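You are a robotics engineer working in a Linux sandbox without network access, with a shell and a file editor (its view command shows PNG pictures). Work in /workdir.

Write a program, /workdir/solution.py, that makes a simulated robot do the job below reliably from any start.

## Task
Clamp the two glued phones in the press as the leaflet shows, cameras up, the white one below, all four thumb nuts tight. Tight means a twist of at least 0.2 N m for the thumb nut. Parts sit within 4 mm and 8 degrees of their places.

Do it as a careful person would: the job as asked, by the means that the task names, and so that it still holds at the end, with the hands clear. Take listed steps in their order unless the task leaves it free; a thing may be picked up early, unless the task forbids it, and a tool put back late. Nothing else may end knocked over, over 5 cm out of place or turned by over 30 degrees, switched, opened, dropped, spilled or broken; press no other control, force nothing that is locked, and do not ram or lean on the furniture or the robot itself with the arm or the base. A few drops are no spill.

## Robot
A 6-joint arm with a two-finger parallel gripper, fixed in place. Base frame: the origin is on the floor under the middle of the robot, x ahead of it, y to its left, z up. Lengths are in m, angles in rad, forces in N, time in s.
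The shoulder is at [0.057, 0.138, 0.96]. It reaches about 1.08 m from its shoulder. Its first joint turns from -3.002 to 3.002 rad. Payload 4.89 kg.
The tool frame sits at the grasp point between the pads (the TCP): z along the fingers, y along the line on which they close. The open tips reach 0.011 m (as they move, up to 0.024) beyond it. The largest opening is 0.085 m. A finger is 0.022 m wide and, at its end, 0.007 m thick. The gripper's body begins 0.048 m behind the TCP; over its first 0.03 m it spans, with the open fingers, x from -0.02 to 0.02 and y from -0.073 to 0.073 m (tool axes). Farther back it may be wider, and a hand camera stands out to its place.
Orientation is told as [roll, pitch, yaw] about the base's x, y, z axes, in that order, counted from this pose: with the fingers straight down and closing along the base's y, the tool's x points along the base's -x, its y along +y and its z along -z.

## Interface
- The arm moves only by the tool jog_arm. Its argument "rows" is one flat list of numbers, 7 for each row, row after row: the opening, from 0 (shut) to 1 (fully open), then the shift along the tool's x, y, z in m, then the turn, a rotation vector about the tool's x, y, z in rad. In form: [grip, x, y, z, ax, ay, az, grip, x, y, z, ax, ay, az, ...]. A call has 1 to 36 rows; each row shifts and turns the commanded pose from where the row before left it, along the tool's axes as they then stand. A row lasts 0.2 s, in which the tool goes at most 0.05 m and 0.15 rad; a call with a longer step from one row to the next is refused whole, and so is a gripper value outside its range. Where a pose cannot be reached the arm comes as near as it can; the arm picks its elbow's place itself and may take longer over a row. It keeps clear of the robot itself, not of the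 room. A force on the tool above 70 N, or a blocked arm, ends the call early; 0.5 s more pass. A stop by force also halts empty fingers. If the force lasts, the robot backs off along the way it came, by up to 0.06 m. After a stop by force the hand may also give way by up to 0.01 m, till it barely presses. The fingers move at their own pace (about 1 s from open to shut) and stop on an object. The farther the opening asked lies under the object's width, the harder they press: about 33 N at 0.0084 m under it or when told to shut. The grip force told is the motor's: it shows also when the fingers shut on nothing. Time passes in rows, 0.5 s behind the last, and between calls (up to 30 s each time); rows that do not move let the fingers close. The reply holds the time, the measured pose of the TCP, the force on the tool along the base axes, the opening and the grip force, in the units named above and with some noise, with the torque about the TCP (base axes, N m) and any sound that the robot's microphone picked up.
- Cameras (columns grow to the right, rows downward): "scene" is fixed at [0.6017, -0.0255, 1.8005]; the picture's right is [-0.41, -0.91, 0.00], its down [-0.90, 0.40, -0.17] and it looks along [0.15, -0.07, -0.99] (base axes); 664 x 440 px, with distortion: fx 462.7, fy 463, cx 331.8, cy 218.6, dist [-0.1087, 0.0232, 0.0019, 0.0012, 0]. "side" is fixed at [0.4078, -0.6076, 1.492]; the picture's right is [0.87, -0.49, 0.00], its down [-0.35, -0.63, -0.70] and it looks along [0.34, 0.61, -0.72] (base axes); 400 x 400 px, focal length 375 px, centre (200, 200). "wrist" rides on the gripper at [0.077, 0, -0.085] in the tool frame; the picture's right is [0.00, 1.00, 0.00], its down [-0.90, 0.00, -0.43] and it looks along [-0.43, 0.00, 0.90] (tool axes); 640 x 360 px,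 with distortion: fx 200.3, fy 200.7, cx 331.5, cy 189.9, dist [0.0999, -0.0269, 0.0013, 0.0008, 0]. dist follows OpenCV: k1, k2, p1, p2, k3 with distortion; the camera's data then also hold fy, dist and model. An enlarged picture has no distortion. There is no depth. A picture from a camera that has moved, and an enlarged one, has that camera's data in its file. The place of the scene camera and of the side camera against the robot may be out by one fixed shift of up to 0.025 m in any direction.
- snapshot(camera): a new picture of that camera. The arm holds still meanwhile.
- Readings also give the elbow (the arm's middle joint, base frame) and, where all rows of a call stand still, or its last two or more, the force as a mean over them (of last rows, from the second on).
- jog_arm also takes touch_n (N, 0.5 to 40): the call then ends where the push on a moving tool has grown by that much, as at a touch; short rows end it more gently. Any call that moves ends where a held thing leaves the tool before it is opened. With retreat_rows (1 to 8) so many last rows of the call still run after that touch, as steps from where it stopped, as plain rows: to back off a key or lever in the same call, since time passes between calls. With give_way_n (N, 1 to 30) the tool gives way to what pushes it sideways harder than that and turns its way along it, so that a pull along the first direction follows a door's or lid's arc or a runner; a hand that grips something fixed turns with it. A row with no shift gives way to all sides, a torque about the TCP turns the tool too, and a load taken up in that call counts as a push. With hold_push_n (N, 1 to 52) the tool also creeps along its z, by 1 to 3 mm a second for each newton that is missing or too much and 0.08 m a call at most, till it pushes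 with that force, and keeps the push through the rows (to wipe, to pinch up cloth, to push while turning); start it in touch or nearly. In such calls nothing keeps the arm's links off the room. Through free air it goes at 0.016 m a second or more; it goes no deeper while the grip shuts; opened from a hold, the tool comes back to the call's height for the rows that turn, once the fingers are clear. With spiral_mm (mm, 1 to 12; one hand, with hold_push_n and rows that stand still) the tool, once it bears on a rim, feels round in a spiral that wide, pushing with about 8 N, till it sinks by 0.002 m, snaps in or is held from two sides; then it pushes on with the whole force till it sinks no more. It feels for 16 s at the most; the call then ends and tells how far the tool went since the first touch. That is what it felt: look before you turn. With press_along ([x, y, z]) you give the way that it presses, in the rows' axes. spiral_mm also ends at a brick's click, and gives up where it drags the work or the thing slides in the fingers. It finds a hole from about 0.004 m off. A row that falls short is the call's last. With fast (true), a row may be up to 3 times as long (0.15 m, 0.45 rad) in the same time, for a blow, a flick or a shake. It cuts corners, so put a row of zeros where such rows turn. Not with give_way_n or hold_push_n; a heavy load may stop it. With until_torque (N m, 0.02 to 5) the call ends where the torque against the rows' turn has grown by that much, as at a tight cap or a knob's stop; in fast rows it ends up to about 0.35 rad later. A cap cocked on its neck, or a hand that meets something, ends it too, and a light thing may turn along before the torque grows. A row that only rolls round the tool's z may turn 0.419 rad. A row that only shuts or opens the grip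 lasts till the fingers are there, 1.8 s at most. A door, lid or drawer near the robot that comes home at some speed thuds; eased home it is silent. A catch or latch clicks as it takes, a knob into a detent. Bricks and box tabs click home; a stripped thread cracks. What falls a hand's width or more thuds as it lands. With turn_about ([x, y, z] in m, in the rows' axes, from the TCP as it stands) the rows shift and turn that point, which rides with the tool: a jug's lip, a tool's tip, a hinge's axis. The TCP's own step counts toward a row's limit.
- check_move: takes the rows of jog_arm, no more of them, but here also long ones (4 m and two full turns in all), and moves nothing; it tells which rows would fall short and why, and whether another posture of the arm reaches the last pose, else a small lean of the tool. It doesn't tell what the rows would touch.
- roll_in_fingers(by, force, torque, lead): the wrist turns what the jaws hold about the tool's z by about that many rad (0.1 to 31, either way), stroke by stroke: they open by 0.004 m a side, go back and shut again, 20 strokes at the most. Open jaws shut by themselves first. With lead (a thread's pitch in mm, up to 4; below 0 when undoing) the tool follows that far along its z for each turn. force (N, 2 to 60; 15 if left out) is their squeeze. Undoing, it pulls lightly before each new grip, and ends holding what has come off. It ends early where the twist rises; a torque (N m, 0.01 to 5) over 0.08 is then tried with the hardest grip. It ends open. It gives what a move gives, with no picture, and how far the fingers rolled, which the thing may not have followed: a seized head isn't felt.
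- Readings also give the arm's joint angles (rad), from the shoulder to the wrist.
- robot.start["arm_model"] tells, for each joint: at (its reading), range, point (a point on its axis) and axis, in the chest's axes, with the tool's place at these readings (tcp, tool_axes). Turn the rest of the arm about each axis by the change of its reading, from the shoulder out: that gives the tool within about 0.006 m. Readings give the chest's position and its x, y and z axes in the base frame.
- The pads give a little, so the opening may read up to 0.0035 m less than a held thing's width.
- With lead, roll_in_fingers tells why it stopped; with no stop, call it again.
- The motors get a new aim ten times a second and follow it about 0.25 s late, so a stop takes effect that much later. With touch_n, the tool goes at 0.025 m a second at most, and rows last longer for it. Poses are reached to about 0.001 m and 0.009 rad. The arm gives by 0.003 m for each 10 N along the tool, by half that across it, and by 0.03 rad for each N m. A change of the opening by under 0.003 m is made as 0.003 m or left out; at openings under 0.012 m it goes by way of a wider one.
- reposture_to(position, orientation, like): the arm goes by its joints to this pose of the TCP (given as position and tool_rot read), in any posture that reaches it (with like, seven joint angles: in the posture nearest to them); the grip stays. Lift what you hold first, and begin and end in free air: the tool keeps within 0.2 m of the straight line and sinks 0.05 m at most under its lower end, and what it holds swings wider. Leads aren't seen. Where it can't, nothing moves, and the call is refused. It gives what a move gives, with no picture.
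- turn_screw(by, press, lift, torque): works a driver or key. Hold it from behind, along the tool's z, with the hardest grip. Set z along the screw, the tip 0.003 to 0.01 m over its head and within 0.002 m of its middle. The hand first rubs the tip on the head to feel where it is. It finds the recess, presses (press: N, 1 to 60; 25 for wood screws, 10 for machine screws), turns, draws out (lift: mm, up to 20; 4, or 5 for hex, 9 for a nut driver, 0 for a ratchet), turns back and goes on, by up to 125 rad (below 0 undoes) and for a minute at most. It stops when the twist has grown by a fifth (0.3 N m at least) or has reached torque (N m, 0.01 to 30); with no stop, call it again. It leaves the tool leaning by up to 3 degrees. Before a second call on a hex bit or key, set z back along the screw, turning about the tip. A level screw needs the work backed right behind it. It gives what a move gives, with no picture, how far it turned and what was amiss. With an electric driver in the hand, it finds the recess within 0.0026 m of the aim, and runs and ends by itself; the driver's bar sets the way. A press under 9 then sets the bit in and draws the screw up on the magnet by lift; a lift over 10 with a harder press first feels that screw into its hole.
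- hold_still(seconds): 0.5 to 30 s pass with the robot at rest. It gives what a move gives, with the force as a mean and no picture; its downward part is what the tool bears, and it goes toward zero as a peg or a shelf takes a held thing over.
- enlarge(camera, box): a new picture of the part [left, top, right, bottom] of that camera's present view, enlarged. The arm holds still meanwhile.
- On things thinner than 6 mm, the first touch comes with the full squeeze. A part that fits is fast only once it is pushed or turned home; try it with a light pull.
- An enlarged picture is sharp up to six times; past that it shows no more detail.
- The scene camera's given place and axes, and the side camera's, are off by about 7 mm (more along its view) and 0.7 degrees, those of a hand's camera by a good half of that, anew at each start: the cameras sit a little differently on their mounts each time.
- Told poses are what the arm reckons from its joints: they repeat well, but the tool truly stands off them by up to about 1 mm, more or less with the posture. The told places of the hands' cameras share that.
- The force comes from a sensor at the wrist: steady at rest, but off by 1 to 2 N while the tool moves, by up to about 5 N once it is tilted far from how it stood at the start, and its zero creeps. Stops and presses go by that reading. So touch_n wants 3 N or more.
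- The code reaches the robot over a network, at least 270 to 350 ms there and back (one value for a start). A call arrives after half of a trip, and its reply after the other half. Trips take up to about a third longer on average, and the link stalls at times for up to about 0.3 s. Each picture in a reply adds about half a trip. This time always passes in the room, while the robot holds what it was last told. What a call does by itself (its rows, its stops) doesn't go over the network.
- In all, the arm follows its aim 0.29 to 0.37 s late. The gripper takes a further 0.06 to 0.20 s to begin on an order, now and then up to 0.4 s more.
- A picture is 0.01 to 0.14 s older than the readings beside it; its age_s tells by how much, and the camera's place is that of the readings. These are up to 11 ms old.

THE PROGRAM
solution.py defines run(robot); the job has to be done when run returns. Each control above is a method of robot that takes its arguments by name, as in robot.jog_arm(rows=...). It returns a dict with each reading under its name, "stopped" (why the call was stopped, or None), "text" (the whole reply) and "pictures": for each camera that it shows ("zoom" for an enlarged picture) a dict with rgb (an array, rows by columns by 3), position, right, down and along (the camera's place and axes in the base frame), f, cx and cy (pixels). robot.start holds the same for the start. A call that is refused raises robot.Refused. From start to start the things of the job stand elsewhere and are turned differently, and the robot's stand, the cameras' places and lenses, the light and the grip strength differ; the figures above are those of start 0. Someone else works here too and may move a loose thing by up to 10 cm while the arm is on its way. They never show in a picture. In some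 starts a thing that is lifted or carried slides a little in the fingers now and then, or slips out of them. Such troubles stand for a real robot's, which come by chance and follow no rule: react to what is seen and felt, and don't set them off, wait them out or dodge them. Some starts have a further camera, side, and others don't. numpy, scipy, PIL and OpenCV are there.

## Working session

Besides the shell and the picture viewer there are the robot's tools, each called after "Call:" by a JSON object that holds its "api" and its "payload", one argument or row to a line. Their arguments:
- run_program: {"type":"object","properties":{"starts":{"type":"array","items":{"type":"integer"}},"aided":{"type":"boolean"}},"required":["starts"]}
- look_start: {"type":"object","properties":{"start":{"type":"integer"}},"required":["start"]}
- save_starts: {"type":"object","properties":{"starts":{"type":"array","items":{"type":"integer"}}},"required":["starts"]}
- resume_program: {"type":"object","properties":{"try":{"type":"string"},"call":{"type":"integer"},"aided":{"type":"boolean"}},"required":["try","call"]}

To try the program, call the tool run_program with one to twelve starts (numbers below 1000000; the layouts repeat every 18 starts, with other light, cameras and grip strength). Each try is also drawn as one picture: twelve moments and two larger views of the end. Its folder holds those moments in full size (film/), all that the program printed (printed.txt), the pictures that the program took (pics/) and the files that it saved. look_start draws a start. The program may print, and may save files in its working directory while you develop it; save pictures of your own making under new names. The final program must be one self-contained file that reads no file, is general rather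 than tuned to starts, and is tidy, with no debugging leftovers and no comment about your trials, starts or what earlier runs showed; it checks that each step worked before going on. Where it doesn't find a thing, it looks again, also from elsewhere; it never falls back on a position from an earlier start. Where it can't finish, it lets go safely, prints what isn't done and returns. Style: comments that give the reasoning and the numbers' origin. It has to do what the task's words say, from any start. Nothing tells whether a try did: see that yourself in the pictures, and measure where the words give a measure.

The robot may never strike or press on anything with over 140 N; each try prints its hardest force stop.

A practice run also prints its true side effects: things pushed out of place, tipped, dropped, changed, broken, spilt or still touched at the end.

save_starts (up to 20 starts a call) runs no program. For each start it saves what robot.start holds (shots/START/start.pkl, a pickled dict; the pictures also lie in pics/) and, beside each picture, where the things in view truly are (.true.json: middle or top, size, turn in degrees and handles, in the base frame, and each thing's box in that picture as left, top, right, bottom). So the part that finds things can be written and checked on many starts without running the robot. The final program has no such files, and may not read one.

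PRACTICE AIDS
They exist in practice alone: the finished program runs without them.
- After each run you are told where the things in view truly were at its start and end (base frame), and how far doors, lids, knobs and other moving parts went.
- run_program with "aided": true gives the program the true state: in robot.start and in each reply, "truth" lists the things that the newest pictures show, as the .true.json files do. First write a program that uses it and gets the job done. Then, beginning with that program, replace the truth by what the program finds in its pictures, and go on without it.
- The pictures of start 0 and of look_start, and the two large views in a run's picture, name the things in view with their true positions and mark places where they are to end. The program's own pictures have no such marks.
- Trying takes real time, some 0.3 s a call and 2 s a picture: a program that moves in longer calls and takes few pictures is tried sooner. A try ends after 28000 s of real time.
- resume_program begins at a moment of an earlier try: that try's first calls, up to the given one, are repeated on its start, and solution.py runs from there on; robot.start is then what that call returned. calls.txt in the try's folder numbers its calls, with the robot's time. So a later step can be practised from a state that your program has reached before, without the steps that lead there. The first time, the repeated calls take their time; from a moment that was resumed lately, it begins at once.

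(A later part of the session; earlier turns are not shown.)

```bash
cd /workdir && cat parts/70_job.py
```

```text
# ---------------------------------------------------------------- the job

SQUEEZE = 9 * MM                     # an opening this far under the width gives the full 33 N
STROKE = 2.9                         # the last joint's angle at each end of a turning stroke
SIDE_FORCE = 2.5                     # the hand yields to a nut: the loose press slides at 10 N
SNUG_TORQUE = 0.12                   # a nut runs free with 0.03 N m
TIGHT_TORQUE = 0.24                  # 0.2 N m is asked for; the rest is for the sensor's error
NOTCHES = 6                          # a nut is felt so often from one of its eight ribs to the next
NOTCH = 45 * DEG / NOTCHES
SPARE_TRIES = 12                     # for each step of the leaflet
# The parts have about 1 mm of play in the press, and the tool may truly stand 1 mm off. So a
# part that is blocked is measured anew, then tried this far to each side, then to each corner.
RETRIES = in_mm((0, 0, 0), (0, 0, 0), (0, 1, 0), (0, -1, 0), (1, 0, 0), (-1, 0, 0),
                *product((1.3, -1.3), (1.3, -1.3), [0]))


def turns(kind):
    """In how many ways round a part fits its seat."""
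    return 36 if kind.round else 1 if kind in PHONES else 2


def is_seated(part, seat):
    """Has a part that slipped out fallen into its place, or a nut onto its stud?"""
    kind, local = part.kind, inverse(seat) @ part.frame
    twist = wrap(turns(kind) * yaw_of(local)) / turns(kind) * (not kind.round)
    above = STUD_SIZE[2] if kind is NUT else 2 * MM
    return (np.hypot(*local[:2, 3]) < 2.5 * MM and -2 * MM < local[2, 3] < above
            and max(lean_of(local), abs(twist)) < 4 * DEG)


class Job(Bench):
    """The steps of the leaflet."""

    def __init__(self, robot):
        super().__init__(robot)
        self.grasp = None                # the one that holds the held part
        self.tried = []                  # the hand's poses at all grasps so far
        self.knocked = False             # a heavy part may have hit the pins
        self.tight = {}                  # for each nut, as it was last felt

    def assemble(self):
        self.calibrate()
        self.survey()
        self.mount(PIN, [self.press @ pose(hole) for hole in PIN_HOLES])
        height = BASE_SIZE[2]
        for kind in (PAD, WHITE, PAD, GREEN, PAD, PLATE):
            self.mount(kind, [self.press @ flat(0, 0, height)])
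            height += kind.size[2]
        for kind in (SLEEVE, NUT):
            self.mount(kind, [self.press @ flat(*stud, height) for stud in STUDS])
            height += kind.size[2]
        # Crosswise until none turns any more: a nut may go on once the others share its load.
        for _ in range(4):
            turned = [self.tighten(nut) for nut in self.fitted(NUT)]
            if not any(turned):
                break
        if not all(self.tight.values()):
            raise Trouble("a nut did not come tight")

    def mount(self, kind, seats):
        """Fill these seats with parts of a kind, starting anew after each mishap."""
        for _ in range(len(seats) + SPARE_TRIES):
            log("=== mount", kind.name, "real %.0f" % (_time.time() - _DBG["t0"]))  #DBG
            part = self.choose(kind, seats)
            seats.sort(key=lambda seat: not is_seated(part, seat))
            if not is_seated(part, seats[0]):
                done = self.fetch(part) and self.install(seats[0])
            elif kind is NUT:
                log("fell onto its stud")  #DBG
                done = self.resume_nut(part, seats[0])
            else:
                log("fell into its seat")  #DBG
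                self.loose.remove(part)
                done = True
            if done:
                self.mounted.append(Part(kind, seats.pop(0)))
            if self.knocked and not self.missing(kind):
                self.check_pins()
            if not seats:
                return
        raise Trouble(f"a {kind.name} could not be brought to its place")

    def fitted(self, kind):
        return [part for part in self.mounted if part.kind is kind]

    def left_to_do(self):
        steps = [("fit", KIT[kind] - len(self.fitted(kind)), kind) for kind in KIT]
        steps.append(("tighten", KIT[NUT] - sum(self.tight.values()), NUT))
        return ", ".join(f"{verb} {count} x {kind.name}" for verb, count, kind in steps if count)

    def withdraw(self):
        """Put down whatever is still held, and take the hand away."""
        try:
            if self.holds():
                self.set_aside()
            self.let_go()
            self.park(self.arm.aim[:3, 3] if self.press is None else self.press[:3, 3])
        except (Trouble, self.robot.Refused) as trouble:
            self.arm.grip(self.arm.width() + FINGER_PLAY)
            print(f"The hand has let go, but could not be withdrawn: {trouble}.")

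    # ---- taking a part

    def choose(self, kind, seats):
        """The part of a kind to take next: one that has strayed, else the nearest."""
        while self.missing(kind) and self.search(kind, seats):
            pass
        parts = [part for part in self.loose if part.kind is kind]
        if not parts:
            raise Trouble(f"no {kind.name} is to be found")
        shoulder = pose(self.arm.shoulder)
        return min(parts, key=lambda part: (not part.strayed, apart(part.frame, shoulder)))

    def plan_grasp(self, part):
        """The best grasp, and rather not one that has been tried before."""
        def repeats(hand):
            return any(np.abs(hand - other).max() < 0.3 and apart(hand, other) < 12 * MM
                       for other in nearby)

        nearby = [hand for hand in self.tried if np.linalg.norm(hand[:3, 3] - part.middle()) < 0.1]
        options = list(grasps(part)) if lean_of(part.frame) < 1 * DEG else []
        if part.strayed:
            options += [option._replace(cost=option.cost + 5) for option in grasps_anyhow(part)]
        return self.best((option._replace(cost=option.cost + 12 * repeats(option.hand))
                          for option in options), around=part)

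    def sight(self, part, leeway):
        """Measure a part where it is expected. Gives whether it is there."""
        kind = part.kind
        view = self.look(part.outline(), leeway * (1.5 if kind.round else 3.5))
        frame, score = refine(view, kind, part.frame, leeway, 0.5 * MM)
        log("sight", kind.name, round(score, 2), show(inverse(part.frame) @ frame), sketch(view, [(kind, frame)], "see " + kind.name))  #DBG
        # Pads and sleeves fit to 0.85 and more; glare hides a part of the others' edges.
        if score < (0.7 if kind in (PAD, SLEEVE) else 0.5):
            self.forget(part)
            return False
        frame[2, 3] = part.frame[2, 3]
        part.frame = frame
        part.note_lens(view)
        return True

    def overlook(self, part, grasp):
        """A place over the mat, where nothing tall stands, from which a part is seen."""
        local = apply(inverse(self.press), part.frame[:3, 3])
        local[:2] = np.clip(local[:2], self.mat[0] - [0, 0.1], self.mat[1] - [0, 20 * MM])
        hand = self.aloft(hand_pose(apply(self.press, local), 0))
        way = part.frame[:2, 3] - hand[:2, 3]
        yaw = self.arm.bearing(hand[:3, 3]) if grasp is None else yaw_and_lean(grasp.hand)[0]
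        if np.linalg.norm(way) > 30 * MM:
            yaw = np.arctan2(way[1], way[0])
        hand = hand_pose(hand[:3, 3], yaw)
        last = self.arm.posture(hand)[2]
        return hand @ flat(0, 0, 0, np.clip(last, -ROLL_LIMIT, ROLL_LIMIT) - last)

    def fetch(self, part):
        """Pick up a part. It may have been moved meanwhile, so it is sighted on the way down."""
        if part.strayed:
            return self.retrieve(part)
        self.rise()
        self.arm.opening = part.kind.width + FINGER_PLAY
        self.travel(self.overlook(part, self.plan_grasp(part)))
        if not self.sight(part, 12 * MM):
            return False
        grasp = self.plan_grasp(part)
        if grasp is None:
            self.shove(part)
            return False
        self.come_down(raised(grasp.hand, 38 * MM))
        before = part.frame
        if not self.sight(part, 5 * MM):
            return False
        if apart(before, part.frame) > 4 * MM or angle_between(before, part.frame) > 4 * DEG:
            return False
        grasp = grasp._replace(hand=part.frame @ inverse(before) @ grasp.hand)
        self.go(raised(grasp.hand, 22 * MM))
        return self.pick_up(part, grasp, [grasp.hand])

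    def retrieve(self, part):
        """Pick up a part that a search has just measured, however it lies."""
        grasp = self.plan_grasp(part)
        if grasp is None:
            self.shove(part)
            return False
        start = self.arm.within_reach(backed(grasp.hand, 35 * MM))
        self.arm.opening = grasp.width + FINGER_PLAY
        try:
            self.travel(start)
        except OutOfReach:
            self.tried.append(grasp.hand)
            return False
        return self.pick_up(part, grasp, [start, grasp.hand])

    def come_down(self, hand):
        if apart(hand, self.arm.aim) > 15 * MM or angle_between(hand, self.arm.aim) > 45 * DEG:
            self.travel(hand)
        self.go(hand)

    def shove(self, part):
        """Slide a part that is out of reach or hemmed in to where it can be gripped."""
        before = part.frame
        for slide, start, way, distance in self.slides(part):
            part.frame = shifted(before, way * distance)
            end = start._replace(hand=shifted(start.hand, way * distance))
            grasp = self.best([end], around=part) and self.plan_grasp(part)
            if grasp and self.arm.posture(grasp.hand)[0] > 30 * MM:
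                log("shove", slide.__name__, distance, way)  #DBG
                self.stand_over(start)
                slide(start.hand, way, distance)
                if part.strayed:
                    self.forget(part)
                return
            part.frame = before
        raise Trouble(f"there is no room to grip a {part.kind.name}")

    def slides(self, part):
        """A part can be pushed from behind or, where no finger fits there, dragged by its top."""
        points = part.cloud()
        for way, distance in self.free_ways(part, 12 if part.kind.round else 4):
            # Two fingers apart push it straight.
            spacing = round(0.35 * np.ptp(points @ np.cross(UP, way)), 3) * (not part.kind.round)
            if start := self.best(pushes(points, way, spacing)):
                yield self.push, start, way, distance
        if start := self.best(drags(part), around=part):
            for way, distance in self.free_ways(part, 12):
                yield self.drag, start, way, distance

    def free_ways(self, part, count):
        """Along which of so many directions, and how far, a part meets nothing on its way."""
        points, others = part.cloud(), self.solids(but=part)
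        least = np.minimum(clearances(points, others).min(1) - 0.5 * MM, 3 * MM)
        yaws = yaw_of(part.frame) + np.arange(count) * 2 * np.pi / count
        for distance, way in product(in_mm(30, 50, 70, 90, 110, 150, 190), map(heading, yaws)):
            sweep = np.vstack([points + way * gone for gone in np.linspace(8 * MM, distance, 10)])
            if ((clearances(sweep, others).min(1) >= least).all()
                    and self.off_mat(points + way * distance) <= max(self.off_mat(points), 0)):
                yield way, distance

    def stand_over(self, option):
        self.rise()
        self.arm.opening = option.width
        self.travel(option.hand)
        self.go(raised(option.hand, 38 * MM))

    def push(self, start, way, distance):
        """Come down behind a thing and push it gently along."""
        if not self.arm.move(start, step=5 * MM, touch_n=7):
            self.arm.move(shifted(start, way * (distance + PUSH_GAP)), step=5 * MM, touch_n=12)
        log("shoved", self.arm.reading["stopped"], self.arm.reading["contact_force"])  #DBG
        self.go(shifted(self.arm.aim, -5 * MM * way))

    def drag(self, start, way, distance):
        """Press on a flat part and draw it along: it clings more to the fingers than the bench."""
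        arm = self.arm
        if arm.move(raised(start, -4 * MM), step=4 * MM, touch_n=4):
            arm.move(shifted(arm.aim, way * distance), step=3 * MM,
                     hold_push_n=7, press_along=arm.downward())
        log("shoved", arm.reading["stopped"], arm.reading["contact_force"], np.round((arm.measured() - start)[:3, 3] / MM, 1))  #DBG
        self.go(raised(arm.aim, 10 * MM))

    def take_hold(self, part, grasp, approach):
        """Feel the way in through the poses of `approach` and grip. Gives whether it holds."""
        arm, kind = self.arm, part.kind
        self.tried.append(grasp.hand)
        if any(arm.move(hand, step=5 * MM, touch_n=7) for hand in approach):
            log("blocked", np.round(change(grasp.hand, arm.aim)[:3] / MM, 1), arm.reading["contact_force"])  #DBG
            self.go(backed(arm.aim, 20 * MM))
            self.forget(part)
            return False
        arm.grip(grasp.width - SQUEEZE if grasp.square else 0)
        # The fingers centre and square the part; only the hand's other errors stay with it.
        error = change(arm.measured(), grasp.hand) * [1, 0, 1, 0, 1, 0]
        self.loose.remove(part)
        self.held, part.frame = part, nudge(error) @ inverse(grasp.hand) @ part.frame
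        if kind.reversible and part.frame[2, 2] > 0:
            part.frame = kind.turned_over(part.frame)
        self.grasp = grasp._replace(square=grasp.square and abs(arm.width() - grasp.width) < 4 * MM)
        log("gripped", arm.width(), self.grasp.square, show(part.frame), arm.reading["contact_force"])  #DBG
        return self.holds() or self.lose()

    def pick_up(self, part, grasp, approach):
        if not self.take_hold(part, grasp, approach):
            return False
        # One that has strayed may be wedged, and is not to be torn out.
        if part.strayed and self.arm.move(raised(self.arm.aim, 35 * MM), step=5 * MM, touch_n=25):
            return self.lose()
        self.rise()
        return self.holds() or self.lose()

    def lose(self):
        """Give up the held part: where it is now has to be found out."""
        log("LOST", self.held.kind.name, self.arm.width(), show(inverse(self.press) @ self.arm.measured()), (self.arm.reading["stopped"] or "")[:60])  #DBG
        self.clue = apply(self.arm.measured(), self.held.middle())
        self.knocked |= not self.held.kind.round
        self.let_go()
        return False

    def let_go(self, retreat=0.0):
        self.arm.grip(max(self.arm.width(), self.grasp.width if self.held else 0) + FINGER_PLAY)
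        self.held = None
        if retreat:
            self.go(backed(self.arm.aim, retreat), step=15 * MM)
        self.rise()

    # ---- placing a part

    def measure_held(self):
        """Look how the part sits in the fingers now. Gives whether it was made out."""
< truncated lines 308-331 >
... than the camera measures
        return True

    def plan_place(self, seat):
        """The hand's pose that puts the held part on a seat, in any turn that suits the part."""
        part, kind = self.held, self.held.kind
        hands = [seat @ flat(0, 0, 0, yaw) @ inverse(part.frame)
                 for yaw in np.linspace(0, 2 * np.pi, turns(kind), endpoint=False)]
        # A nut has to turn about the tool's axis, and the first stroke is to be a long one.
        off_axis = hand_lean(hands[0]) > 3 * DEG or abs(part.frame[0, 3]) > 2.5 * MM
        if not self.grasp.square or kind is NUT and off_axis:
            return None
        place = self.best(Option(hand, 3 * self.arm.posture(hand)[2] * (kind is NUT), kind.width)
                          for hand in hands)
        return place and place.hand

    def install(self, seat):
        """Bring the held part to its seat and let go. Gives whether it is there."""
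        kind = self.held.kind
        for offset in RETRIES:
            hand = self.plan_place(seat)
            if hand is None:
                break
            self.travel(hand)
            if not self.holds():
                return self.lose()
            if not self.measure_held():
                break
            hand = self.plan_place(seat @ pose(offset))
            if hand is None:
                break
            if angle_between(hand, self.arm.aim) > 15 * DEG:
                self.travel(hand)
            if self.insert(hand, seat):
                self.let_go()
                return self.confirm(kind, seat)
            if not self.holds():
                return self.lose()
            self.knocked |= not kind.round
        self.set_aside()
        return False

    def insert(self, hand, seat):
        """Lower the held part into the press. Gives whether it has come home."""
        def short():
            return (arm.measured() - hand)[2, 3]

        arm, kind = self.arm, self.held.kind
        mouth = self.level + (BASE_SIZE[2] if kind is PIN else STUD_SIZE[2]) - seat[2, 3]
        if self.holds():
            arm.settle(raised(hand, mouth + 5 * MM), self.held.frame[:3, 3])
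        if not self.holds():
            return False
        if kind is NUT:
            return self.start_nut(raised(hand, mouth)) and self.run_nut_down(seat)
        # A flat part that catches by one end turns in the fingers at about 5 N; the round
        # ones need more to ride in over their chamfers.
        arm.move(raised(hand, -1.5 * MM), step=4 * MM, touch_n=10 if kind.round else 4)
        log("insert short %.1f" % (short() / MM), (arm.reading["stopped"] or "")[:50], arm.reading["contact_force"], arm.width())  #DBG
        if kind.round and self.holds() and short() > mouth - 4 * MM:
            arm.send([arm.aim] * 2, hold_push_n=10, spiral_mm=2.5, press_along=arm.downward())
            log("spiral short %.1f" % (short() / MM), np.round((arm.measured() - hand)[:2, 3] / MM, 1), arm.reading["text"][:400])  #DBG
        return self.holds() and short() < 3.5 * MM

    def confirm(self, kind, seat):
        """Has a part stayed on its seat as the hand went away?"""
        share = tint_share(self.look(apply(seat, kind.body), 10 * MM), kind, seat)
        log("confirm %.2f" % share)  #DBG
        if share < 0.3:
            self.clue = seat[:3, 3]
        return share >= 0.3

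    def check_pins(self):
        """Push upright a pin that was knocked askew in its hole, or fit it anew if it is gone."""
        self.knocked = False
        for pin in self.fitted(PIN):
            for _ in range(3):
                frame = self.measure_pin(pin.frame)
                if frame is None:
                    self.mounted.remove(pin)
                    self.clue = pin.middle()
                    self.mount(PIN, [pin.frame])
                    break
                top = apply(frame, np.vstack(drum(*in_mm(5, 44, 54, 0))))
                off = (top.mean(0) - pin.frame[:3, 3]) * [1, 1, 0]
                distance = np.linalg.norm(off)
                # A pin that leans lets the stack stand off by as much again, and 1 mm more;
                # pushed upright, it takes the stack back with it.
                start = distance > 2 * MM and self.best(pushes(top, -off / distance, 0.0))
                if not start:
                    break
                log("straighten", np.round(off / MM, 1))  #DBG
                self.stand_over(start)
                self.push(start.hand, -off / distance, distance)

    def measure_pin(self, seat):
        """How a pin stands in its hole, seen from outside the press; None if it is not there."""
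        inward = np.arctan2(*(self.press - seat)[1::-1, 3])
        stand = self.best(
            Option(self.aloft(hand_pose(seat[:3, 3], inward + by)), 6 * abs(by), FULL_OPENING)
            for by in np.arange(-60, 61, 20) * DEG)
        if stand is None:
            raise Trouble("there is no room to look at a stop pin")
        self.rise()
        self.arm.opening = FULL_OPENING
        self.travel(stand.hand)
        view = self.look(apply(seat, PIN.body), 15 * MM)
        view.hide(apply(seat, np.vstack(drum(*in_mm(9, 0, 14, 0)))))
        frame, share = fit([view], PIN, seat, [0.5 * MM, 0.5 * MM, 0, 0.1, 0.1, 0], seat,
                           grid(roll=(-0.2, 0.2, 0.02), pitch=(-0.2, 0.2, 0.02)))
        log("pin check %.2f tint %.2f lean %.1f" % (share, tint_share(view, PIN, frame), lean_of(frame) / DEG), np.round((apply(frame, 49 * MM * UP) - seat[:3, 3])[:2] / MM, 1), sketch(view, [(PIN, frame)], "pin"), check_truth(Part(PIN, frame)))  #DBG
        return frame if share > 0.4 else None

    def free_spots(self, kind):
        """The roomiest spots of the mat within easy reach, each with a cost for want of room."""
        ticks = [np.arange(low + 50 * MM, high - 40 * MM, 20 * MM) for low, high in self.mat.T]
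        spots = np.array([spot for spot in apply(self.press, list(product(*ticks, [0])))
                          if self.arm.posture(hand_pose(spot, 0))[0] > 70 * MM])
        # The mat's front edge is near the bench's, and what tips over may roll.
        front = apply(inverse(self.press), spots)[:, 1] - self.mat[0, 1]
        room = np.minimum(clearances(spots + 3 * MM * UP, self.solids()).min(0), 0.8 * front)
        return [(spots[i], max(0, kind.size[0] / 2 + 40 * MM - room[i]) / (5 * MM))
                for i in np.argsort(-room)[:25]]

    def set_aside(self):
        """Put the held part down on a free spot of the mat, from where it is taken anew."""
        part, kind, sure = self.held, self.held.kind, self.grasp.square
        width = round(self.arm.width(), 3)
        self.rise()
        options = (Option(shifted(rest.hand, spot), rest.cost + cost, width)
                   for rest, (spot, cost) in product(rests(part, width), self.free_spots(kind)))
        place = self.best(options, load=part.cloud())
        if place is None:
            raise Trouble(f"there is no room to set down a {kind.name}")
        self.travel(place.hand)
        if self.holds():
            self.go(raised(place.hand, 20 * MM if sure else 70 * MM))
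        if not self.holds():
            self.lose()
            return
        self.arm.move(raised(place.hand, -4 * MM if sure else -25 * MM), step=4 * MM, touch_n=6)
        frame, short = place.hand @ part.frame, (self.arm.measured() - place.hand)[2, 3]
        log("set aside short %.1f lean %.0f at" % (short / MM, lean_of(frame) / DEG), np.round((inverse(self.press) @ frame)[:3, 3] / MM), self.holds())  #DBG
        self.loose.append(Part(kind, flat(*frame[:2, 3], self.level, yaw_of(frame))))
        self.loose[-1].lens_evidence = part.lens_evidence
        if not (sure and self.holds() and lean_of(frame) < 1 * DEG and abs(short) < 4 * MM):
            self.forget(self.loose[-1])
        self.let_go(retreat=40 * MM)

    # ---- the nuts

    def screwed(self, angle, pitch=THREAD_PITCH):
        """The hand's pose after a roll that follows a thread."""
        return self.arm.aim @ flat(0, 0, pitch * angle / (2 * np.pi), angle)

    def stroke(self, end, pitch=THREAD_PITCH):
        """Poses that roll the hand until its last joint is at `end`."""
        angle = end - self.arm.posture(self.arm.aim)[2]
        count = int(abs(angle) / 0.41) + 1
        return [self.screwed(angle * (done + 1) / count, pitch) for done in range(count)]

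    def hover_over(self, nut):
        """Bring the open hand over a nut on its stud. Gives a grasp that leaves room to turn."""
        options = (option._replace(cost=self.arm.posture(option.hand)[2])
                   for option in grasps(nut) if hand_lean(option.hand) < 1 * DEG)
        grasp = self.best(options, around=nut)
        if grasp is None:
            raise Trouble("there is no room to grip a nut on its stud")
        self.rise()
        self.arm.opening = NUT.width + FINGER_PLAY
        self.travel(grasp.hand)
        self.go(raised(grasp.hand, 18 * MM))
        return grasp

    def resume_nut(self, nut, seat):
        """Screw on a nut that has fallen onto a stud. Gives whether it is snug."""
        nut.frame = flat(*seat[:2, 3], nut.frame[2, 3])
        grasp = self.hover_over(nut)
        if not self.take_hold(nut, grasp, [grasp.hand]):
            return False
        if not (self.start_nut(grasp.hand) and self.run_nut_down(seat)):
            return self.install(seat)
        self.let_go()
        return True

    def start_nut(self, tip):
        """Set the held nut on its stud's tip and give it a turn. Gives whether the thread took."""
        arm = self.arm
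        arm.move(raised(tip, -5 * MM), step=2 * MM, touch_n=6)
        log("nut sunk %.1f" % ((tip - arm.measured())[2, 3] / MM), arm.reading["contact_force"])  #DBG
        if self.holds():
            arm.send(self.stroke(STROKE), give_way_n=SIDE_FORCE, until_torque=SNUG_TORQUE)
        log("first stroke sunk %.1f" % ((tip - arm.measured())[2, 3] / MM), arm.reading["stopped"], arm.reading["contact_force"])  #DBG
        pulled = self.holds() and arm.move(raised(arm.aim, 6 * MM), step=1.5 * MM, touch_n=4)
        log("pull sunk %.1f" % ((tip - arm.measured())[2, 3] / MM), bool(pulled), arm.reading["contact_force"])  #DBG
        return bool(pulled) and self.holds()

    def regrip(self, end):
        """Let go of a nut on its stud, roll the last joint to `end` and grip again."""
        self.arm.grip(NUT.width + FINGER_PLAY)
        self.arm.send(self.stroke(end, pitch=0))
        self.arm.grip(NUT.width - SQUEEZE, give_way_n=SIDE_FORCE)

    def turn_nut(self, end, **guards):
        """A whole stroke that ends at `end`. Gives why it stopped."""
        self.regrip(-end)
        return self.holds() and self.arm.send(self.stroke(end), give_way_n=SIDE_FORCE, **guards)

    def run_nut_down(self, seat):
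        """Turn a started nut, stroke by stroke, until it is snug on its sleeve."""
        arm, stops, count = self.arm, 0, 0
        above = NUT.tip_height + tip_reach(NUT.width)
        # However it has slid in the fingers, a started nut is at least 3 mm down its stud.
        height = min(arm.aim[2, 3], self.level + STUD_SIZE[2] - 3 * MM + above)
        arm.grip(NUT.width + FINGER_PLAY)
        arm.move(hand_pose([*seat[:2, 3], height], yaw_and_lean(arm.aim)[0]))
        # A grip centres the hand along one line only, so one is taken square to the strokes'.
        self.regrip(np.pi / 2 - STROKE)
        log("centred", np.round((arm.measured() - seat)[:2, 3] / MM, 1), arm.reading["contact_force"], arm.width())  #DBG
        while count < 12 and stops < 3 and self.holds():
            stopped = self.turn_nut(STROKE, until_torque=SNUG_TORQUE)
            log("stroke", count, "short %.1f" % ((arm.measured()[2, 3] - seat[2, 3] - above) / MM), np.round((arm.measured() - seat)[:2, 3] / MM, 1), arm.reading["contact_force"], arm.width(), "lean %.1f" % (hand_lean(arm.measured()) / DEG), (stopped or "")[:50])  #DBG
            if stopped and arm.measured()[2, 3] < seat[2, 3] + above + 3 * MM:
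                return True
            count, stops = count + 1, stops + bool(stopped)
        # It binds on the way, or never meets the sleeve: take it off again.
        for _ in range(count + 1 if self.holds() else 0):
            log("undo")  #DBG
            self.turn_nut(-STROKE)
        return False

    def tighten(self, nut):
        """Turn a snug nut as far as it goes, and note if it is tight. Gives whether it turned."""
        arm, felt = self.arm, []
        if arm.move(self.hover_over(nut).hand, step=4 * MM, touch_n=7):
            raise Trouble("the fingers did not get round a nut")
        for _ in range(3):
            self.tight[nut], widths = self.twist_home()
            felt += widths
            if self.tight[nut]:
                break
            arm.grip(NUT.width + FINGER_PLAY)
            arm.send(self.stroke(-STROKE, pitch=0))
        self.let_go()
        # While a nut stands still, the opening repeats from rib to rib.
        return any(abs(one - other) > 1 * MM for one, other in zip(felt, felt[NOTCHES:]))

    def twist_home(self):
        """One slow stroke with the hardest grip. Gives whether the nut is tight, and the openings.

        Friction on the sleeve alone can take 0.5 N m, so the twist does not tell that a nut is
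        home. It is once it stands still: rib after rib then forces the fingers 2 mm apart.
        """
        arm = self.arm
        idle = arm.reading["moment"][2]
        arm.grip(0, give_way_n=SIDE_FORCE)
        twists, widths, last_rib = [], [arm.width()], -np.inf
        log("tighten: idle", idle, "grip", arm.reading["gripper_force"], widths)  #DBG
        trace = []  #DBG
        for notch in range(int((STROKE - arm.posture(arm.aim)[2]) / NOTCH)):
            if arm.send([self.screwed(NOTCH)] * 3):
                log("tighten stopped", arm.reading["stopped"], trace)  #DBG
                break
            twists.append(arm.reading["moment"][2] - idle)
            widths.append(arm.width())
            trace.append("%.0f/%.0f" % (100 * twists[-1], 1e4 * arm.width() - 240))  #DBG
            if "crack" in arm.reading["text"]: log("CRACK", arm.reading["text"])  #DBG
            if widths[-2] <= min(widths) + 1 * MM < widths[-1]:
                if notch - last_rib <= NOTCHES and max(twists[-NOTCHES:]) > TIGHT_TORQUE:
                    log("tight", *trace, arm.reading["position"], arm.reading["contact_force"])  #DBG
                    return True, widths
                last_rib = notch
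        log("tighten stroke over", *trace)  #DBG
        return False, widths


def run(robot):
    job = Job(robot)
    try:
        job.assemble()
        print("The phones are clamped and all four nuts are tight.")
    except (Trouble, robot.Refused) as trouble:
        print(f"Not finished: {trouble}. Left to do: {job.left_to_do()}.")
    final_truth(job)  #DBG
    job.withdraw()
    print("real %.0f sim %.0f" % (_time.time() - _DBG["t0"], job.arm.reading["time_s"]))  #DBG
```

```bash
cd /workdir && cat parts/60_bench.py
```

```text
# ---------------------------------------------------------------- the bench

BENCH_GUESS = 0.75                   # a usual bench height: only where the search begins
CARRY_HEIGHT = 125 * MM              # clears a nut on a stud's tip (106 mm)
SEARCH_HEIGHT = 195 * MM             # clears a pad that stands on end in the press
WORK_AREA = in_mm((-460, -310), (380, 300))    # round the press, from the wall to the next job
# The hand keeps out of these boxes round the press (lowest x, y, highest x, y, height): the
# wall, the things at the back of the bench, the next job and that job's leaflet.
KEEP_OUT = in_mm((-900, -400, -465, 700, 900), (-465, 350, 900, 700, 120),
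                 (345, -250, 900, 350, 60), (385, 150, 900, 350, 300))
KIT = {PAD: 3, WHITE: 1, GREEN: 1, PLATE: 1, PIN: 2, SLEEVE: 4, NUT: 4}


class Camera:
    """One of the robot's cameras, with what has been learned about it."""

    def __init__(self, robot, name):
        self.robot = robot
        self.name = name
        self.mount = np.eye(4)
        self.gain = 1.0
        self.plain = View(robot.start["pictures"][name], self.mount)

    def snapshot(self):
        picture = self.robot.snapshot(camera=self.name)["pictures"][self.name]
        return View(picture, self.mount, self.gain)

    def balance(self, view):
        """Set the colours by the mat in a view. Gives the mat's pixels, or None."""
        mat = mat_pixels(view)
        if mat is not None:
            self.gain = self.gain * MAT_COLOUR / np.median(view.rgb[mat], 0)
        return mat

    def pixels(self, points, told=None):
        return self.plain.project(points, (self.plain.told if told is None else told) @ self.mount)

    def enlarge(self, pixels):
        """An enlarged view that holds these pixels; more than six times adds nothing."""
        size = np.array(self.plain.clear.shape[::-1])
        low, high = np.clip(pixels.min(0), 0, size), np.clip(pixels.max(0), 0, size)
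        half = np.maximum((high - low) / 2, size / 12)
        middle = np.clip((low + high) / 2, half, size - half)
        box = [int(round(edge)) for edge in (*(middle - half), *(middle + half))]
        reply = self.robot.enlarge(camera=self.name, box=box)
        _DBG["truth"] = reply.get("truth")  #DBG
        return View(reply["pictures"]["zoom"], self.mount, self.gain)


class Bench:
    """Knows where things are, and takes the hand to them."""

    def __init__(self, robot):
        self.robot = robot
        self.arm = Arm(robot)
        _DBG["arm"], _DBG["job"] = self.arm, self  #DBG
        self.scene = Camera(robot, "scene")
        self.wrist = Camera(robot, "wrist")
        self.camera_in_hand = inverse(self.arm.measured()) @ self.wrist.plain.told
        self.level = BENCH_GUESS
        self.press = None                # at bench level
        self.mat = None                  # its lowest and highest corner in the press's frame
        self.rack = None
        self.surroundings = []           # as (pose, size), like all obstacles
        self.loose = []
        self.mounted = []
        self.held = None
        self.clue = None                 # where a part that has left the map was last

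    # ---- moving

    def holds(self):
        """Is the part still in the fingers? Without it they shut as far as they were told."""
        return self.held is not None and self.arm.width() > self.arm.opening + 2 * MM

    def has_dropped(self):
        return self.held is not None and not self.holds()

    def burden(self):
        """Points on the hand and on what it holds."""
        points = hand_cloud(round(self.arm.width(), 3))
        return points if self.held is None else np.vstack([points, self.held.cloud()])

    def carry_height(self):
        tops = [part.outline()[:, 2].max() - self.level + 20 * MM for part in self.loose]
        return max(tops + [CARRY_HEIGHT if self.clue is None else SEARCH_HEIGHT])

    def aloft(self, hand, height=None):
        """The pose moved up or down so that the lowest point of hand and load is at `height`."""
        lowest = apply(hand, self.burden())[:, 2].min() - self.level
        return self.arm.within_reach(raised(hand, (height or self.carry_height()) - lowest))

    def go(self, hand, step=36 * MM, floor=None):
        """A move through free air, on a way that is nowhere lower than `floor`.

        A part that slips out ends it, and the caller sees to that.
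        """
        hand = self.arm.within_reach(hand)
        for _ in range(3):
            poses = self.arm.path(self.arm.aim, hand, step)
            if floor:
                poses[:-1] = [max(at, self.aloft(at, floor), key=lambda at: at[2, 3])
                              for at in poses[:-1]]
            stopped = self.arm.send(poses)
            if stopped: log("go stopped:", stopped[:70], self.arm.width())  #DBG
            if self.has_dropped() or self.arm.is_at(hand):
                return
            if stopped and "left the tool" not in stopped:
                raise Trouble(f"the arm met something on its way ({stopped})")
        log("go failed", show(hand), show(self.arm.measured()), self.arm.reading["joint angles"], self.arm.reading["text"][:300])  #DBG
        raise OutOfReach("the arm does not reach as far as it needs to")

    def rise(self):
        """Lift to carrying height; straight up for the first 4 cm, out of holes and off studs."""
        top = self.aloft(self.arm.aim)
        climb = top[2, 3] - self.arm.aim[2, 3]
        if apart(top, self.arm.aim) > 1 * MM and climb > 45 * MM:
            self.go(raised(self.arm.aim, 40 * MM), step=20 * MM)
        if climb > 3 * MM and not self.has_dropped():
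            self.go(top, step=25 * MM)

    def travel(self, hand, height=None):
        """Over everything on the bench, and round what is taller, to above a pose."""
        self.rise()
        for stop in self.route(self.arm.aim, self.aloft(hand, height)):
            if not self.has_dropped():
                self.go(stop, floor=min(height or 1, self.carry_height()) - 3 * MM)

    def route(self, start, goal):
        """The stops of a way: straight or, near the leaflet or the wall, by the mat's front."""
        def in_front(hand):
            x, y, z = apply(inverse(self.press), hand[:3, 3])
            x = np.clip(x, *self.mat[:, 0] + in_mm(50, -70))
            return pose(apply(self.press, [x, min(y, -30 * MM), z]), hand[:3, :3])

        def room(poses):
            return min(self.gaps(hand, self.burden(), self.surroundings).min() for hand in poses)

        if not self.surroundings:
            return [goal]
        routes = ([goal], [in_front(start), goal], [in_front(goal), goal],
                  [in_front(start), in_front(goal), goal])
        enough = min(25 * MM, room([start, goal]) - 3 * MM)
        return max(routes, key=lambda stops: min(enough, room(
            hand for leg in zip([start] + stops, stops) for hand in self.arm.path(*leg))))

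    def park(self, towards):
        """Clear the scene camera's view: drawn in, and turned to the side away from the wall."""
        bearing = max(self.arm.bearing(towards) - 50 * DEG, SWING_LIMIT + 25 * DEG)
        self.travel(hand_pose(self.arm.shoulder + 0.38 * heading(bearing), bearing), 0.235)

    # ---- room

    def solids(self, but=None):
        fixed = [(self.press, BASE_SIZE)]
        fixed += [(self.press @ flat(*stud, 0), STUD_SIZE) for stud in STUDS]
        parts = self.loose + self.mounted + [self.rack] * (self.rack is not None)
        return (fixed + [solid for part in parts if part is not but for solid in part.solids()]
                + self.surroundings)

    def gaps(self, hand, points, solids):
        """How far the wrist and some points of the hand stay from each obstacle."""
        return np.minimum(clearances(apply(hand, points), solids).min(1),
                          clearances(self.arm.wrist(hand)[0], solids).min(1) - HOUSING_RADIUS)

    def off_mat(self, points):
        """How far points stand out beyond the mat."""
        local = apply(inverse(self.press), points)[:, :2]
        return max((self.mat[0] - local).max(), (local - self.mat[1]).max())

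    def strain(self, option, solids, target, load):
        """What a pose of the hand costs for want of reach and room: endless without them."""
        hand, cloud = option.hand, hand_cloud(option.width)
        points = apply(hand, cloud)
        if hand_lean(hand) > MAX_LEAN or points[:, 2].min() < self.level + 0.8 * MM:
            return np.inf
        spare, _, last = self.arm.posture(hand)
        spare = min(spare, self.arm.posture(raised(hand, 45 * MM))[0])
        if (spare < 6 * MM or abs(last) > ROLL_LIMIT or self.arm.is_cramped(hand)
                or self.arm.wrist(hand)[0][:, 2].min() < self.level + HOUSING_RADIUS
                or target and clearances(points, target).min() < -1.5 * MM):
            return np.inf
        gaps = self.gaps(hand, cloud if load is None else np.vstack([cloud, load]), solids)
        if gaps.min() < 0:
            return np.inf
        # Only the mat is known for sure to hold nothing but the job's own things.
        local = apply(inverse(self.press), points)
        beyond = max(self.mat[0, 0] - local[:, 0].min(), *(local[:, :2].max(0) - self.mat[1]), 0)
        return ((np.clip(12 * MM - gaps, 0, None) ** 2).sum() / (4 * MM) ** 2
                + 2 * (beyond / (50 * MM)) ** 2 + 4 * max(0, 1 - spare / (25 * MM))
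                + 0.3 * abs(last - self.arm.posture(self.arm.aim)[2]))

    def best(self, options, around=None, load=None):
        """The best option that is in reach and has room, or None.

        `around` is a part that the fingers are to go round, `load` more points that need room.
        """
        solids, target = self.solids(but=around), around and around.solids()
        chosen, lowest = None, np.inf
        t0, n = _time.time(), 0  #DBG
        for option in sorted(options, key=lambda option: option.cost):
            if option.cost >= lowest:
                break
            n += 1  #DBG
            cost = option.cost + self.strain(option, solids, target, load)
            if cost < lowest:
                chosen, lowest = option, cost
        if chosen and chosen.width < FULL_OPENING: log("  best of %d (%.1fs) cost %.1f/%.1f gap %.1f" % (n, _time.time() - t0, chosen.cost, lowest, self.gaps(chosen.hand, hand_cloud(chosen.width), solids).min() / MM), "yaw/lean", *[np.round(np.array(a) / DEG) for a in yaw_and_lean(chosen.hand)], "spare %.3f j6 %.2f" % self.arm.posture(chosen.hand)[::2], "w %.1f" % (chosen.width / MM), chosen.square)  #DBG
        if not chosen: log("  best of %d: none" % n)  #DBG
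        return chosen

    # ---- looking

    def look(self, points, margin):
        """An enlarged hand camera view of some points and a margin round them."""
        hand = self.arm.measured()
        around = np.vstack([points + margin * heading(yaw) for yaw in np.arange(4) * np.pi / 2])
        view = self.wrist.enlarge(self.wrist.pixels(around, hand @ self.camera_in_hand))
        # Only a finger's near half can hide what lies between the fingers.
        for side in (1, -1):
            view.hide(apply(self.hand_in(view), [
                (x, side * (y + 0.5 * MM), z) for z, half, inner, outer
                in finger_sections(self.arm.width()) for x in (0, half) for y in (inner, outer)]))
        return view

    def hand_in(self, view):
        """The hand's pose at a view; the camera's told pose has more digits than the tool's."""
        return view.told @ inverse(self.camera_in_hand)

    def spot_press(self):
        """The press as the scene camera sees it, with the arm out of the way."""
        for attempt in range(3):
            view = self.scene.snapshot() if attempt else self.scene.plain
            mat = self.scene.balance(view)
            middle = self.arm.aim[:3, 3]
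            if mat is not None:
                ray = view.camera[:3, :3] @ [*(np.median(np.argwhere(mat), 0)[::-1] - view.centre)
                                             / view.focal, 1]
                middle = view.camera[:3, 3] + ray * (self.level - view.camera[2, 3]) / ray[2]
            self.park(middle)
            found = find([self.scene.snapshot()], BASE, np.r_[middle[:2], self.level], 0.35,
                         depth=30 * MM)
            if found and found[0][0] > 0.55:
                return self.facing_robot(found[0][1])
        raise Trouble("the press is not to be seen")

    def facing_robot(self, press):
        """The press looks the same from both sides; its y is to point away from the robot."""
        away = press[:2, 1] @ (press[:2, 3] - self.arm.shoulder[:2]) > 0
        return press if away else press @ flat(0, 0, 0, np.pi)

    def calibrate(self):
        """Measure the press and the bench height, and correct both cameras by them."""
        spotted = self.spot_press()
        self.level = spotted[2, 3]
        press = self.approach_press(spotted)
        self.level = press[2, 3]
        # Opposite views cancel the camera's error; two heights and side steps tell a turn
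        # of the camera from a shift.
        sights = []
        for yaw, x, y, height in ((180, 0, 0, 0.17), (90, 0.04, -0.02, 0.125),
                                  (90, -0.04, -0.02, 0.17), (0, 0, 0, 0.115)):
            self.travel(hand_pose(apply(press, [x, y, 0]), yaw_of(press) + yaw * DEG), height)
            view = self.look(apply(press, BASE.body), 20 * MM)
            frame, score = refine(view, BASE, press, 12 * MM, 15 * MM)
            log("calib", round(score, 2), show(inverse(press) @ frame), sketch(view, [(BASE, frame)], "base"))  #DBG
            if score > 0.45:
                sights.append((view, frame))
        if len(sights) < 3:
            raise Trouble("the press could not be measured")
        press = adjust(press, sights, 30 * MM)[0]
        self.level = press[2, 3] = self.feel_top(press) - BASE_SIZE[2]
        self.press, self.wrist.mount = adjust(press, sights, 0)
        log("press", show(self.press), "mount", show(self.wrist.mount), "scene", show(inverse(self.press) @ spotted))  #DBG
        told = self.scene.plain.told
        self.scene.mount = inverse(told) @ self.press @ inverse(spotted) @ told

    def approach_press(self, spotted):
        """Find the press with the hand camera; the scene camera is off by up to 3 cm."""
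        for attempt, yaw in enumerate((90, 180, 0)):
            self.travel(hand_pose(apply(spotted, [0, -0.03, 0]), yaw_of(spotted) + yaw * DEG), 0.19)
            if attempt == 0:
                self.wrist.balance(self.wrist.snapshot())
            view = self.look(apply(spotted, BASE.body), 70 * MM)
            centres = spotted[:3, 3] + np.outer(in_mm(-45, -30, -15, 0, 15, 30, 45), UP)
            found = [pair for at in centres for pair in find([view], BASE, at, 0.17, depth=15 * MM)]
            score, press = max(found, key=lambda pair: pair[0], default=(0, None))
            log("first sight", round(score, 2))  #DBG
            if score > 0.5:
                return self.facing_robot(press)
        raise Trouble("the hand camera does not find the press")

    def feel_top(self, press):
        """The height of the press's top, by a touch of the shut fingers."""
        hand = hand_pose(apply(press, [0, 0, BASE_SIZE[2] + tip_reach(0)]), yaw_of(press))
        self.arm.opening = 0.0
        self.travel(hand)
        self.go(raised(hand, 20 * MM))
        if not self.arm.move(raised(hand, -25 * MM), step=1.5 * MM, touch_n=3.5):
            raise Trouble("the press is not where it was seen")
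        self.arm.pause(0.5)
        log("touch", self.arm.reading["position"], "off by %.1f" % ((self.arm.measured() - hand)[2, 3] / MM))  #DBG
        return self.arm.measured()[2, 3] - tip_reach(0)

    # ---- the map of loose parts

    def missing(self, kind):
        """How many parts of a kind are neither mounted nor on the map."""
        return KIT[kind] - sum(part.kind is kind for part in self.mounted + self.loose)

    def known(self):
        return ([Part(BASE, self.press)] + [self.rack] * (self.rack is not None)
                + self.mounted + self.loose)

    def in_work_area(self, point):
        local = apply(inverse(self.press), point)[:2]
        return (WORK_AREA[0] < local).all() and (local < WORK_AREA[1]).all()

    def overview(self):
        """The work area in four enlarged pictures of the scene camera."""
        self.park(self.press[:3, 3])
        corners = self.scene.pixels(apply(self.press, list(product(*WORK_AREA.T, [0]))))
        low = np.maximum(corners.min(0), 0)
        size = np.minimum(corners.max(0), self.scene.plain.clear.shape[::-1]) - low
        return [self.scene.enlarge(low + size * (0.44 * np.array([i, j]) + [[0], [0.56]]))
                for i in (0, 1) for j in (0, 1)]

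    def survey(self):
        """Map the mat, the leaflet and the parts as they lie at the start."""
        views, centre = self.overview(), self.press[:3, 3]
        self.mat = mat_corners(views, self.press)
        log("mat", np.round(self.mat.ravel() / MM))  #DBG
        self.surroundings = [(self.press @ flat((x0 + x1) / 2, (y0 + y1) / 2, 0),
                              np.array([x1 - x0, y1 - y0, height]))
                             for x0, y0, x1, y1, height in KEEP_OUT] + [self.find_leaflet()]
        sightings = [(score, kind, frame) for kind in [RACK, *KIT] if kind is not PIN
                     for score, frame in find(views, kind, centre, 0.52)]
        for score, kind, frame in sorted(sightings, key=lambda sighting: -sighting[0]):
            frame[2, 3] = self.level
            taken = any(apart(frame, other.frame) < 0.4 * (kind.size[1] + other.kind.size[1])
                        for other in self.known())
            if taken or not self.in_work_area(frame[:3, 3]):
                continue
            if kind is RACK:
                self.rack = self.rack or Part(RACK, frame)
            elif self.missing(kind):
                self.loose.append(Part(kind, frame))
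                self.loose[-1].note_lens(best_view(views, frame))
            log("  stock", kind.name, round(score, 2), np.round((inverse(self.press) @ frame)[:2, 3] / MM))  #DBG
        for seat in self.rack_seats():
            frame, score = refine(best_view(views, seat), PIN, seat, 4 * MM, 0)
            self.loose += [Part(PIN, frame)] * (score > 0.25)

    def find_leaflet(self):
        """The leaflet on its light stand behind the mat, as an obstacle with a margin."""
        guess = self.press @ flat(50 * MM, self.mat[1, 1] + 65 * MM, 0)
        guesses = grid(x=(-0.12, 0.12, 0.008), y=(-0.07, 0.07, 0.004), yaw=(-0.35, 0.35, 0.025))
        spread = [0.05, 0.05, 0.003, 0.01, 0, 0.2]
        frame, share = fit([self.scene.snapshot()], LEAFLET, guess, spread, guess, guesses, 4 * MM)
        log("leaflet", round(share, 2), show(inverse(self.press) @ frame))  #DBG
        size = LEAFLET.size + in_mm(30, 30, 30)
        if share < 0.4:
            # Not made out: keep clear of all the room that it could take up.
            frame, size = guess, size + in_mm(140, 80, 0)
        return frame @ pose(axes=turn([-25 * DEG, 0, 0])), size

    # ---- searching

    def forget(self, part):
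        """Take a part that is not where it was thought to be off the map."""
        self.loose.remove(part)
        self.clue = part.middle()

    def rack_seats(self):
        return [self.rack.frame @ pose(hole) for hole in RACK_HOLES] if self.rack else []

    def search(self, kind, seats):
        """Find a part that is not on the map. Gives whether one was found.

        A part in plain view scores 0.6 and more, a bare spot 0.1. What scores in between is
        half hidden or a look-alike, and is only tried if nothing better shows anywhere.
        """
        seats, found = seats + self.rack_seats() * (kind is PIN), []
        for spot in self.likely_spots(kind):
            self.clue = spot
            score, part = self.examine(kind, spot, seats)
            if score > 0.15 and np.hypot(*(part.middle() - spot)[:2]) > 70 * MM:
                score, part = self.examine(kind, part.middle(), seats)
            found.append((score, part))
            if score > 0.52:
                break
        score, part = max(found, key=lambda pair: pair[0])
        if score > 0.35:
            self.loose.append(part)
            self.clue = None
        return score > 0.35

    def likely_spots(self, kind):
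        """Where it was last, then where the scene camera sees its like, then all over the mat."""
        tried = [self.clue] * (self.clue is not None)
        yield from tried
        views, centre = self.overview(), self.press[:3, 3]
        for view in views:
            view.hide(apply(self.surroundings[-1][0], filling(self.surroundings[-1][1])[0]))
            for part in self.known():
                if part.kind.tint == kind.tint:
                    view.hide(part.cloud(4 * MM))
        spots = [frame[:3, 3] for _, frame in find(views, kind, centre, 0.52)]
        spots = list(filter(self.in_work_area, [*spots, *blots(views, kind, centre, 0.52)]))
        log("  spots", np.round(apply(inverse(self.press), np.reshape(spots, (-1, 3)))[:, :2] / MM).tolist())  #DBG
        all_over = apply(self.press, list(product((0, -0.22, 0.22), (0.03, -0.14), [0])))
        for spot in [*spots[:5], *all_over]:
            if all(np.hypot(*(spot - other)[:2]) > 50 * MM for other in tried):
                tried.append(spot)
                yield spot

    def examine(self, kind, spot, seats):
        """Look at a spot from five sides. Gives the likeliest new part there, and its score."""
        spot = np.r_[spot[:2], self.level]
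        self.rise()
        self.arm.grip(FULL_OPENING)
        stands = [self.best(
            Option(self.aloft(hand_pose(spot - back * heading(yaw + by), yaw + by)),
                   abs(by) / (6 * DEG) + abs(back - 110 * MM) / (15 * MM), FULL_OPENING)
            for by, back in product(np.array([0, -18, 18]) * DEG, np.arange(-90, 280, 40) * MM))
            for yaw in yaw_of(self.press) + (18 + 72 * np.arange(5)) * DEG]
        views = []
        hands = [stand.hand for stand in stands if stand]
        for hand in sorted(hands, key=lambda hand: self.arm.posture(hand)[2]):
            self.travel(hand)
            views.append(self.look(np.array([spot, spot + 80 * MM * UP]), SEARCH_HALF))
        if len(views) < 2:
            return 0.0, None
        dump(kind, spot, views, self, seats)  #DBG
        mat = apply(self.press, list(product(*self.mat.T, [0])))
        space = Space(views, kind, spot, self.known(), self.solids(), mat)
        score, part = make_out(views, space, kind, seats)
        log("examined", kind.name, np.round(apply(inverse(self.press), spot)[:2] / MM), "score %.2f at" % score, np.round(apply(inverse(self.press), part.middle()) / MM, 1), "lean %.0f" % (lean_of(part.frame) / DEG), sheet(views, part), check_truth(part))  #DBG
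        return score, part
```

```bash
cd /workdir && cat ev.sh; ls runs | tail -30; ./ev.sh 033 63 2>/dev/null | cut -c1-220 | head -120
```

```text
#!/bin/bash
# ev.sh run start [max] : events of a try
grep -E "CHAOS|LOST|examined|spiral|blocked|shove|set aside|go stopped|go failed|undo|spots|fell|none|insert short ([4-9]|[1-9][0-9])|pull.*False|confirm 0.[0-2]|poke|straighten|pin check" runs/$1_start$2/log.txt | cut -c1-${4:-150} | head -${3:-40}
031_start93
031_start94
032_start200
032_start201
032_start202
032_start203
032_start204
032_start205
032_start89
032_start95
032_start96
032_start97
032_start98
032_start99
033_start54
033_start55
033_start57
033_start58
033_start59
033_start60
033_start62
033_start63
033_start66
033_start68
033_start69
033_start70
034_start55
035_start55
036_start55
037_start55
  72.7 CHAOS drop stop pin [-115.   42.  152.]
  76.1 go stopped: the held thing left the tool 0.0
  76.1 LOST stop pin 0.0 [-92.7  21.7 184.8] [ 1.269e+02 -1.273e+02  1.000e-01] 
 101.0 examined stop pin [-93.  21.] score 0.66 at [-130.    74.8    5. ] lean 90 s007 TRUTH off [-2.  1. -1.] tilt 90
 119.7   best of 36: none
 126.7 set aside short -0.0 lean 90 at [-215. -126.    5.] True
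 159.2 examined stop pin [-215. -126.] score 0.72 at [-202.1 -149.6    5. ] lean 90 s008 TRUTH off [-1.  0. -1.] tilt 90
 246.2 CHAOS drop silicone pad [-278.  -96.  129.]
 249.8 go stopped: the held thing left the tool 0.0464
 249.8 LOST silicone pad 0.0464 [-253.4  -87.5  146.5] [ 110.6 -142.    -0. ] 
 275.0 examined silicone pad [-254.  -88.] score 0.73 at [-269.4  -90.    19.1] lean 20 s015 TRUTH off [-2.  1.  4.] tilt 12
 292.9 LOST silicone pad 0.0464 [-273.6  -87.8   33.8] [-126.2  102.8  -15.5] stopped in row 1: the held thing left the tool; the commande
 318.5 examined silicone pad [-268.  -90.] score 0.76 at [-263.3  -87.3   19.1] lean 22 s016 TRUTH off [-1.  2.  3.] tilt 14
 341.4   best of 2: none
 352.2 set aside short 6.1 lean 8 at [99. 91.  8.] True
 377.2 examined silicone pad [99. 91.] score 0.76 at [98.3 92.9  9. ] lean 3 s017 TRUTH off [-1.  1.  0.] tilt 4
 396.9   best of 2: none
 407.1 set aside short -1.2 lean 15 at [-201. -149.   16.] True
 435.2 examined silicone pad [-201. -149.] score 0.81 at [-199.6 -148.7    9.4] lean 4 s018 TRUTH off [-1. -0.  1.] tilt 4
 455.8   best of 2: none
 467.6 set aside short 0.8 lean 15 at [-222. -168.   16.] True
 499.6 examined silicone pad [-222. -168.] score 0.81 at [-221.5 -168.6   13.6] lean 8 s019 TRUTH off [-1.  1. -0.] tilt 8
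 518.8   best of 2: none
 530.3 set aside short 0.8 lean 15 at [-201. -149.   16.] True
 558.7 examined silicone pad [-201. -149.] score 0.83 at [-199.6 -150.7    9.2] lean 3 s020 TRUTH off [-1. -0.  0.] tilt 4
 583.6   best of 2: none
 591.3 set aside short -0.7 lean 15 at [-201. -149.   16.] True
 615.7 examined silicone pad [-201. -149.] score 0.83 at [-198.7 -147.9    9.4] lean 3 s021 TRUTH off [-0. -0.  1.] tilt 4
 642.4   best of 2: none
 654.1 set aside short 0.1 lean 15 at [-222. -168.   16.] True
 680.1 examined silicone pad [-222. -168.] score 0.79 at [-222.  -169.2   13.7] lean 8 s022 TRUTH off [-1.  0. -0.] tilt 8
 703.2   best of 2: none
 715.1 set aside short 0.5 lean 15 at [-201. -149.   16.] True
 738.9 examined silicone pad [-201. -149.] score 0.84 at [-199.4 -150.8    9.1] lean 4 s023 TRUTH off [-1. -0.  0.] tilt 4
 760.4   best of 2: none
 769.6 set aside short -2.5 lean 7 at [-201. -169.    8.] True
 797.1 examined silicone pad [-201. -169.] score 0.78 at [-202.1 -168.     4. ] lean 0 s024 TRUTH off [-1.  0. -1.] tilt 0
 839.6 pin check 0.88 tint 0.95 lean 0.2 [0.1 0.2] s026 TRUTH off [-1.  1. -1.] tilt 180
 846.0 pin check 0.94 tint 0.96 lean 0.6 [ 0.1 -0.5] s027 TRUTH off [-1.  0. -1.] tilt 0
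 862.7 CHAOS drop white phone [ 244. -149.   89.]
```

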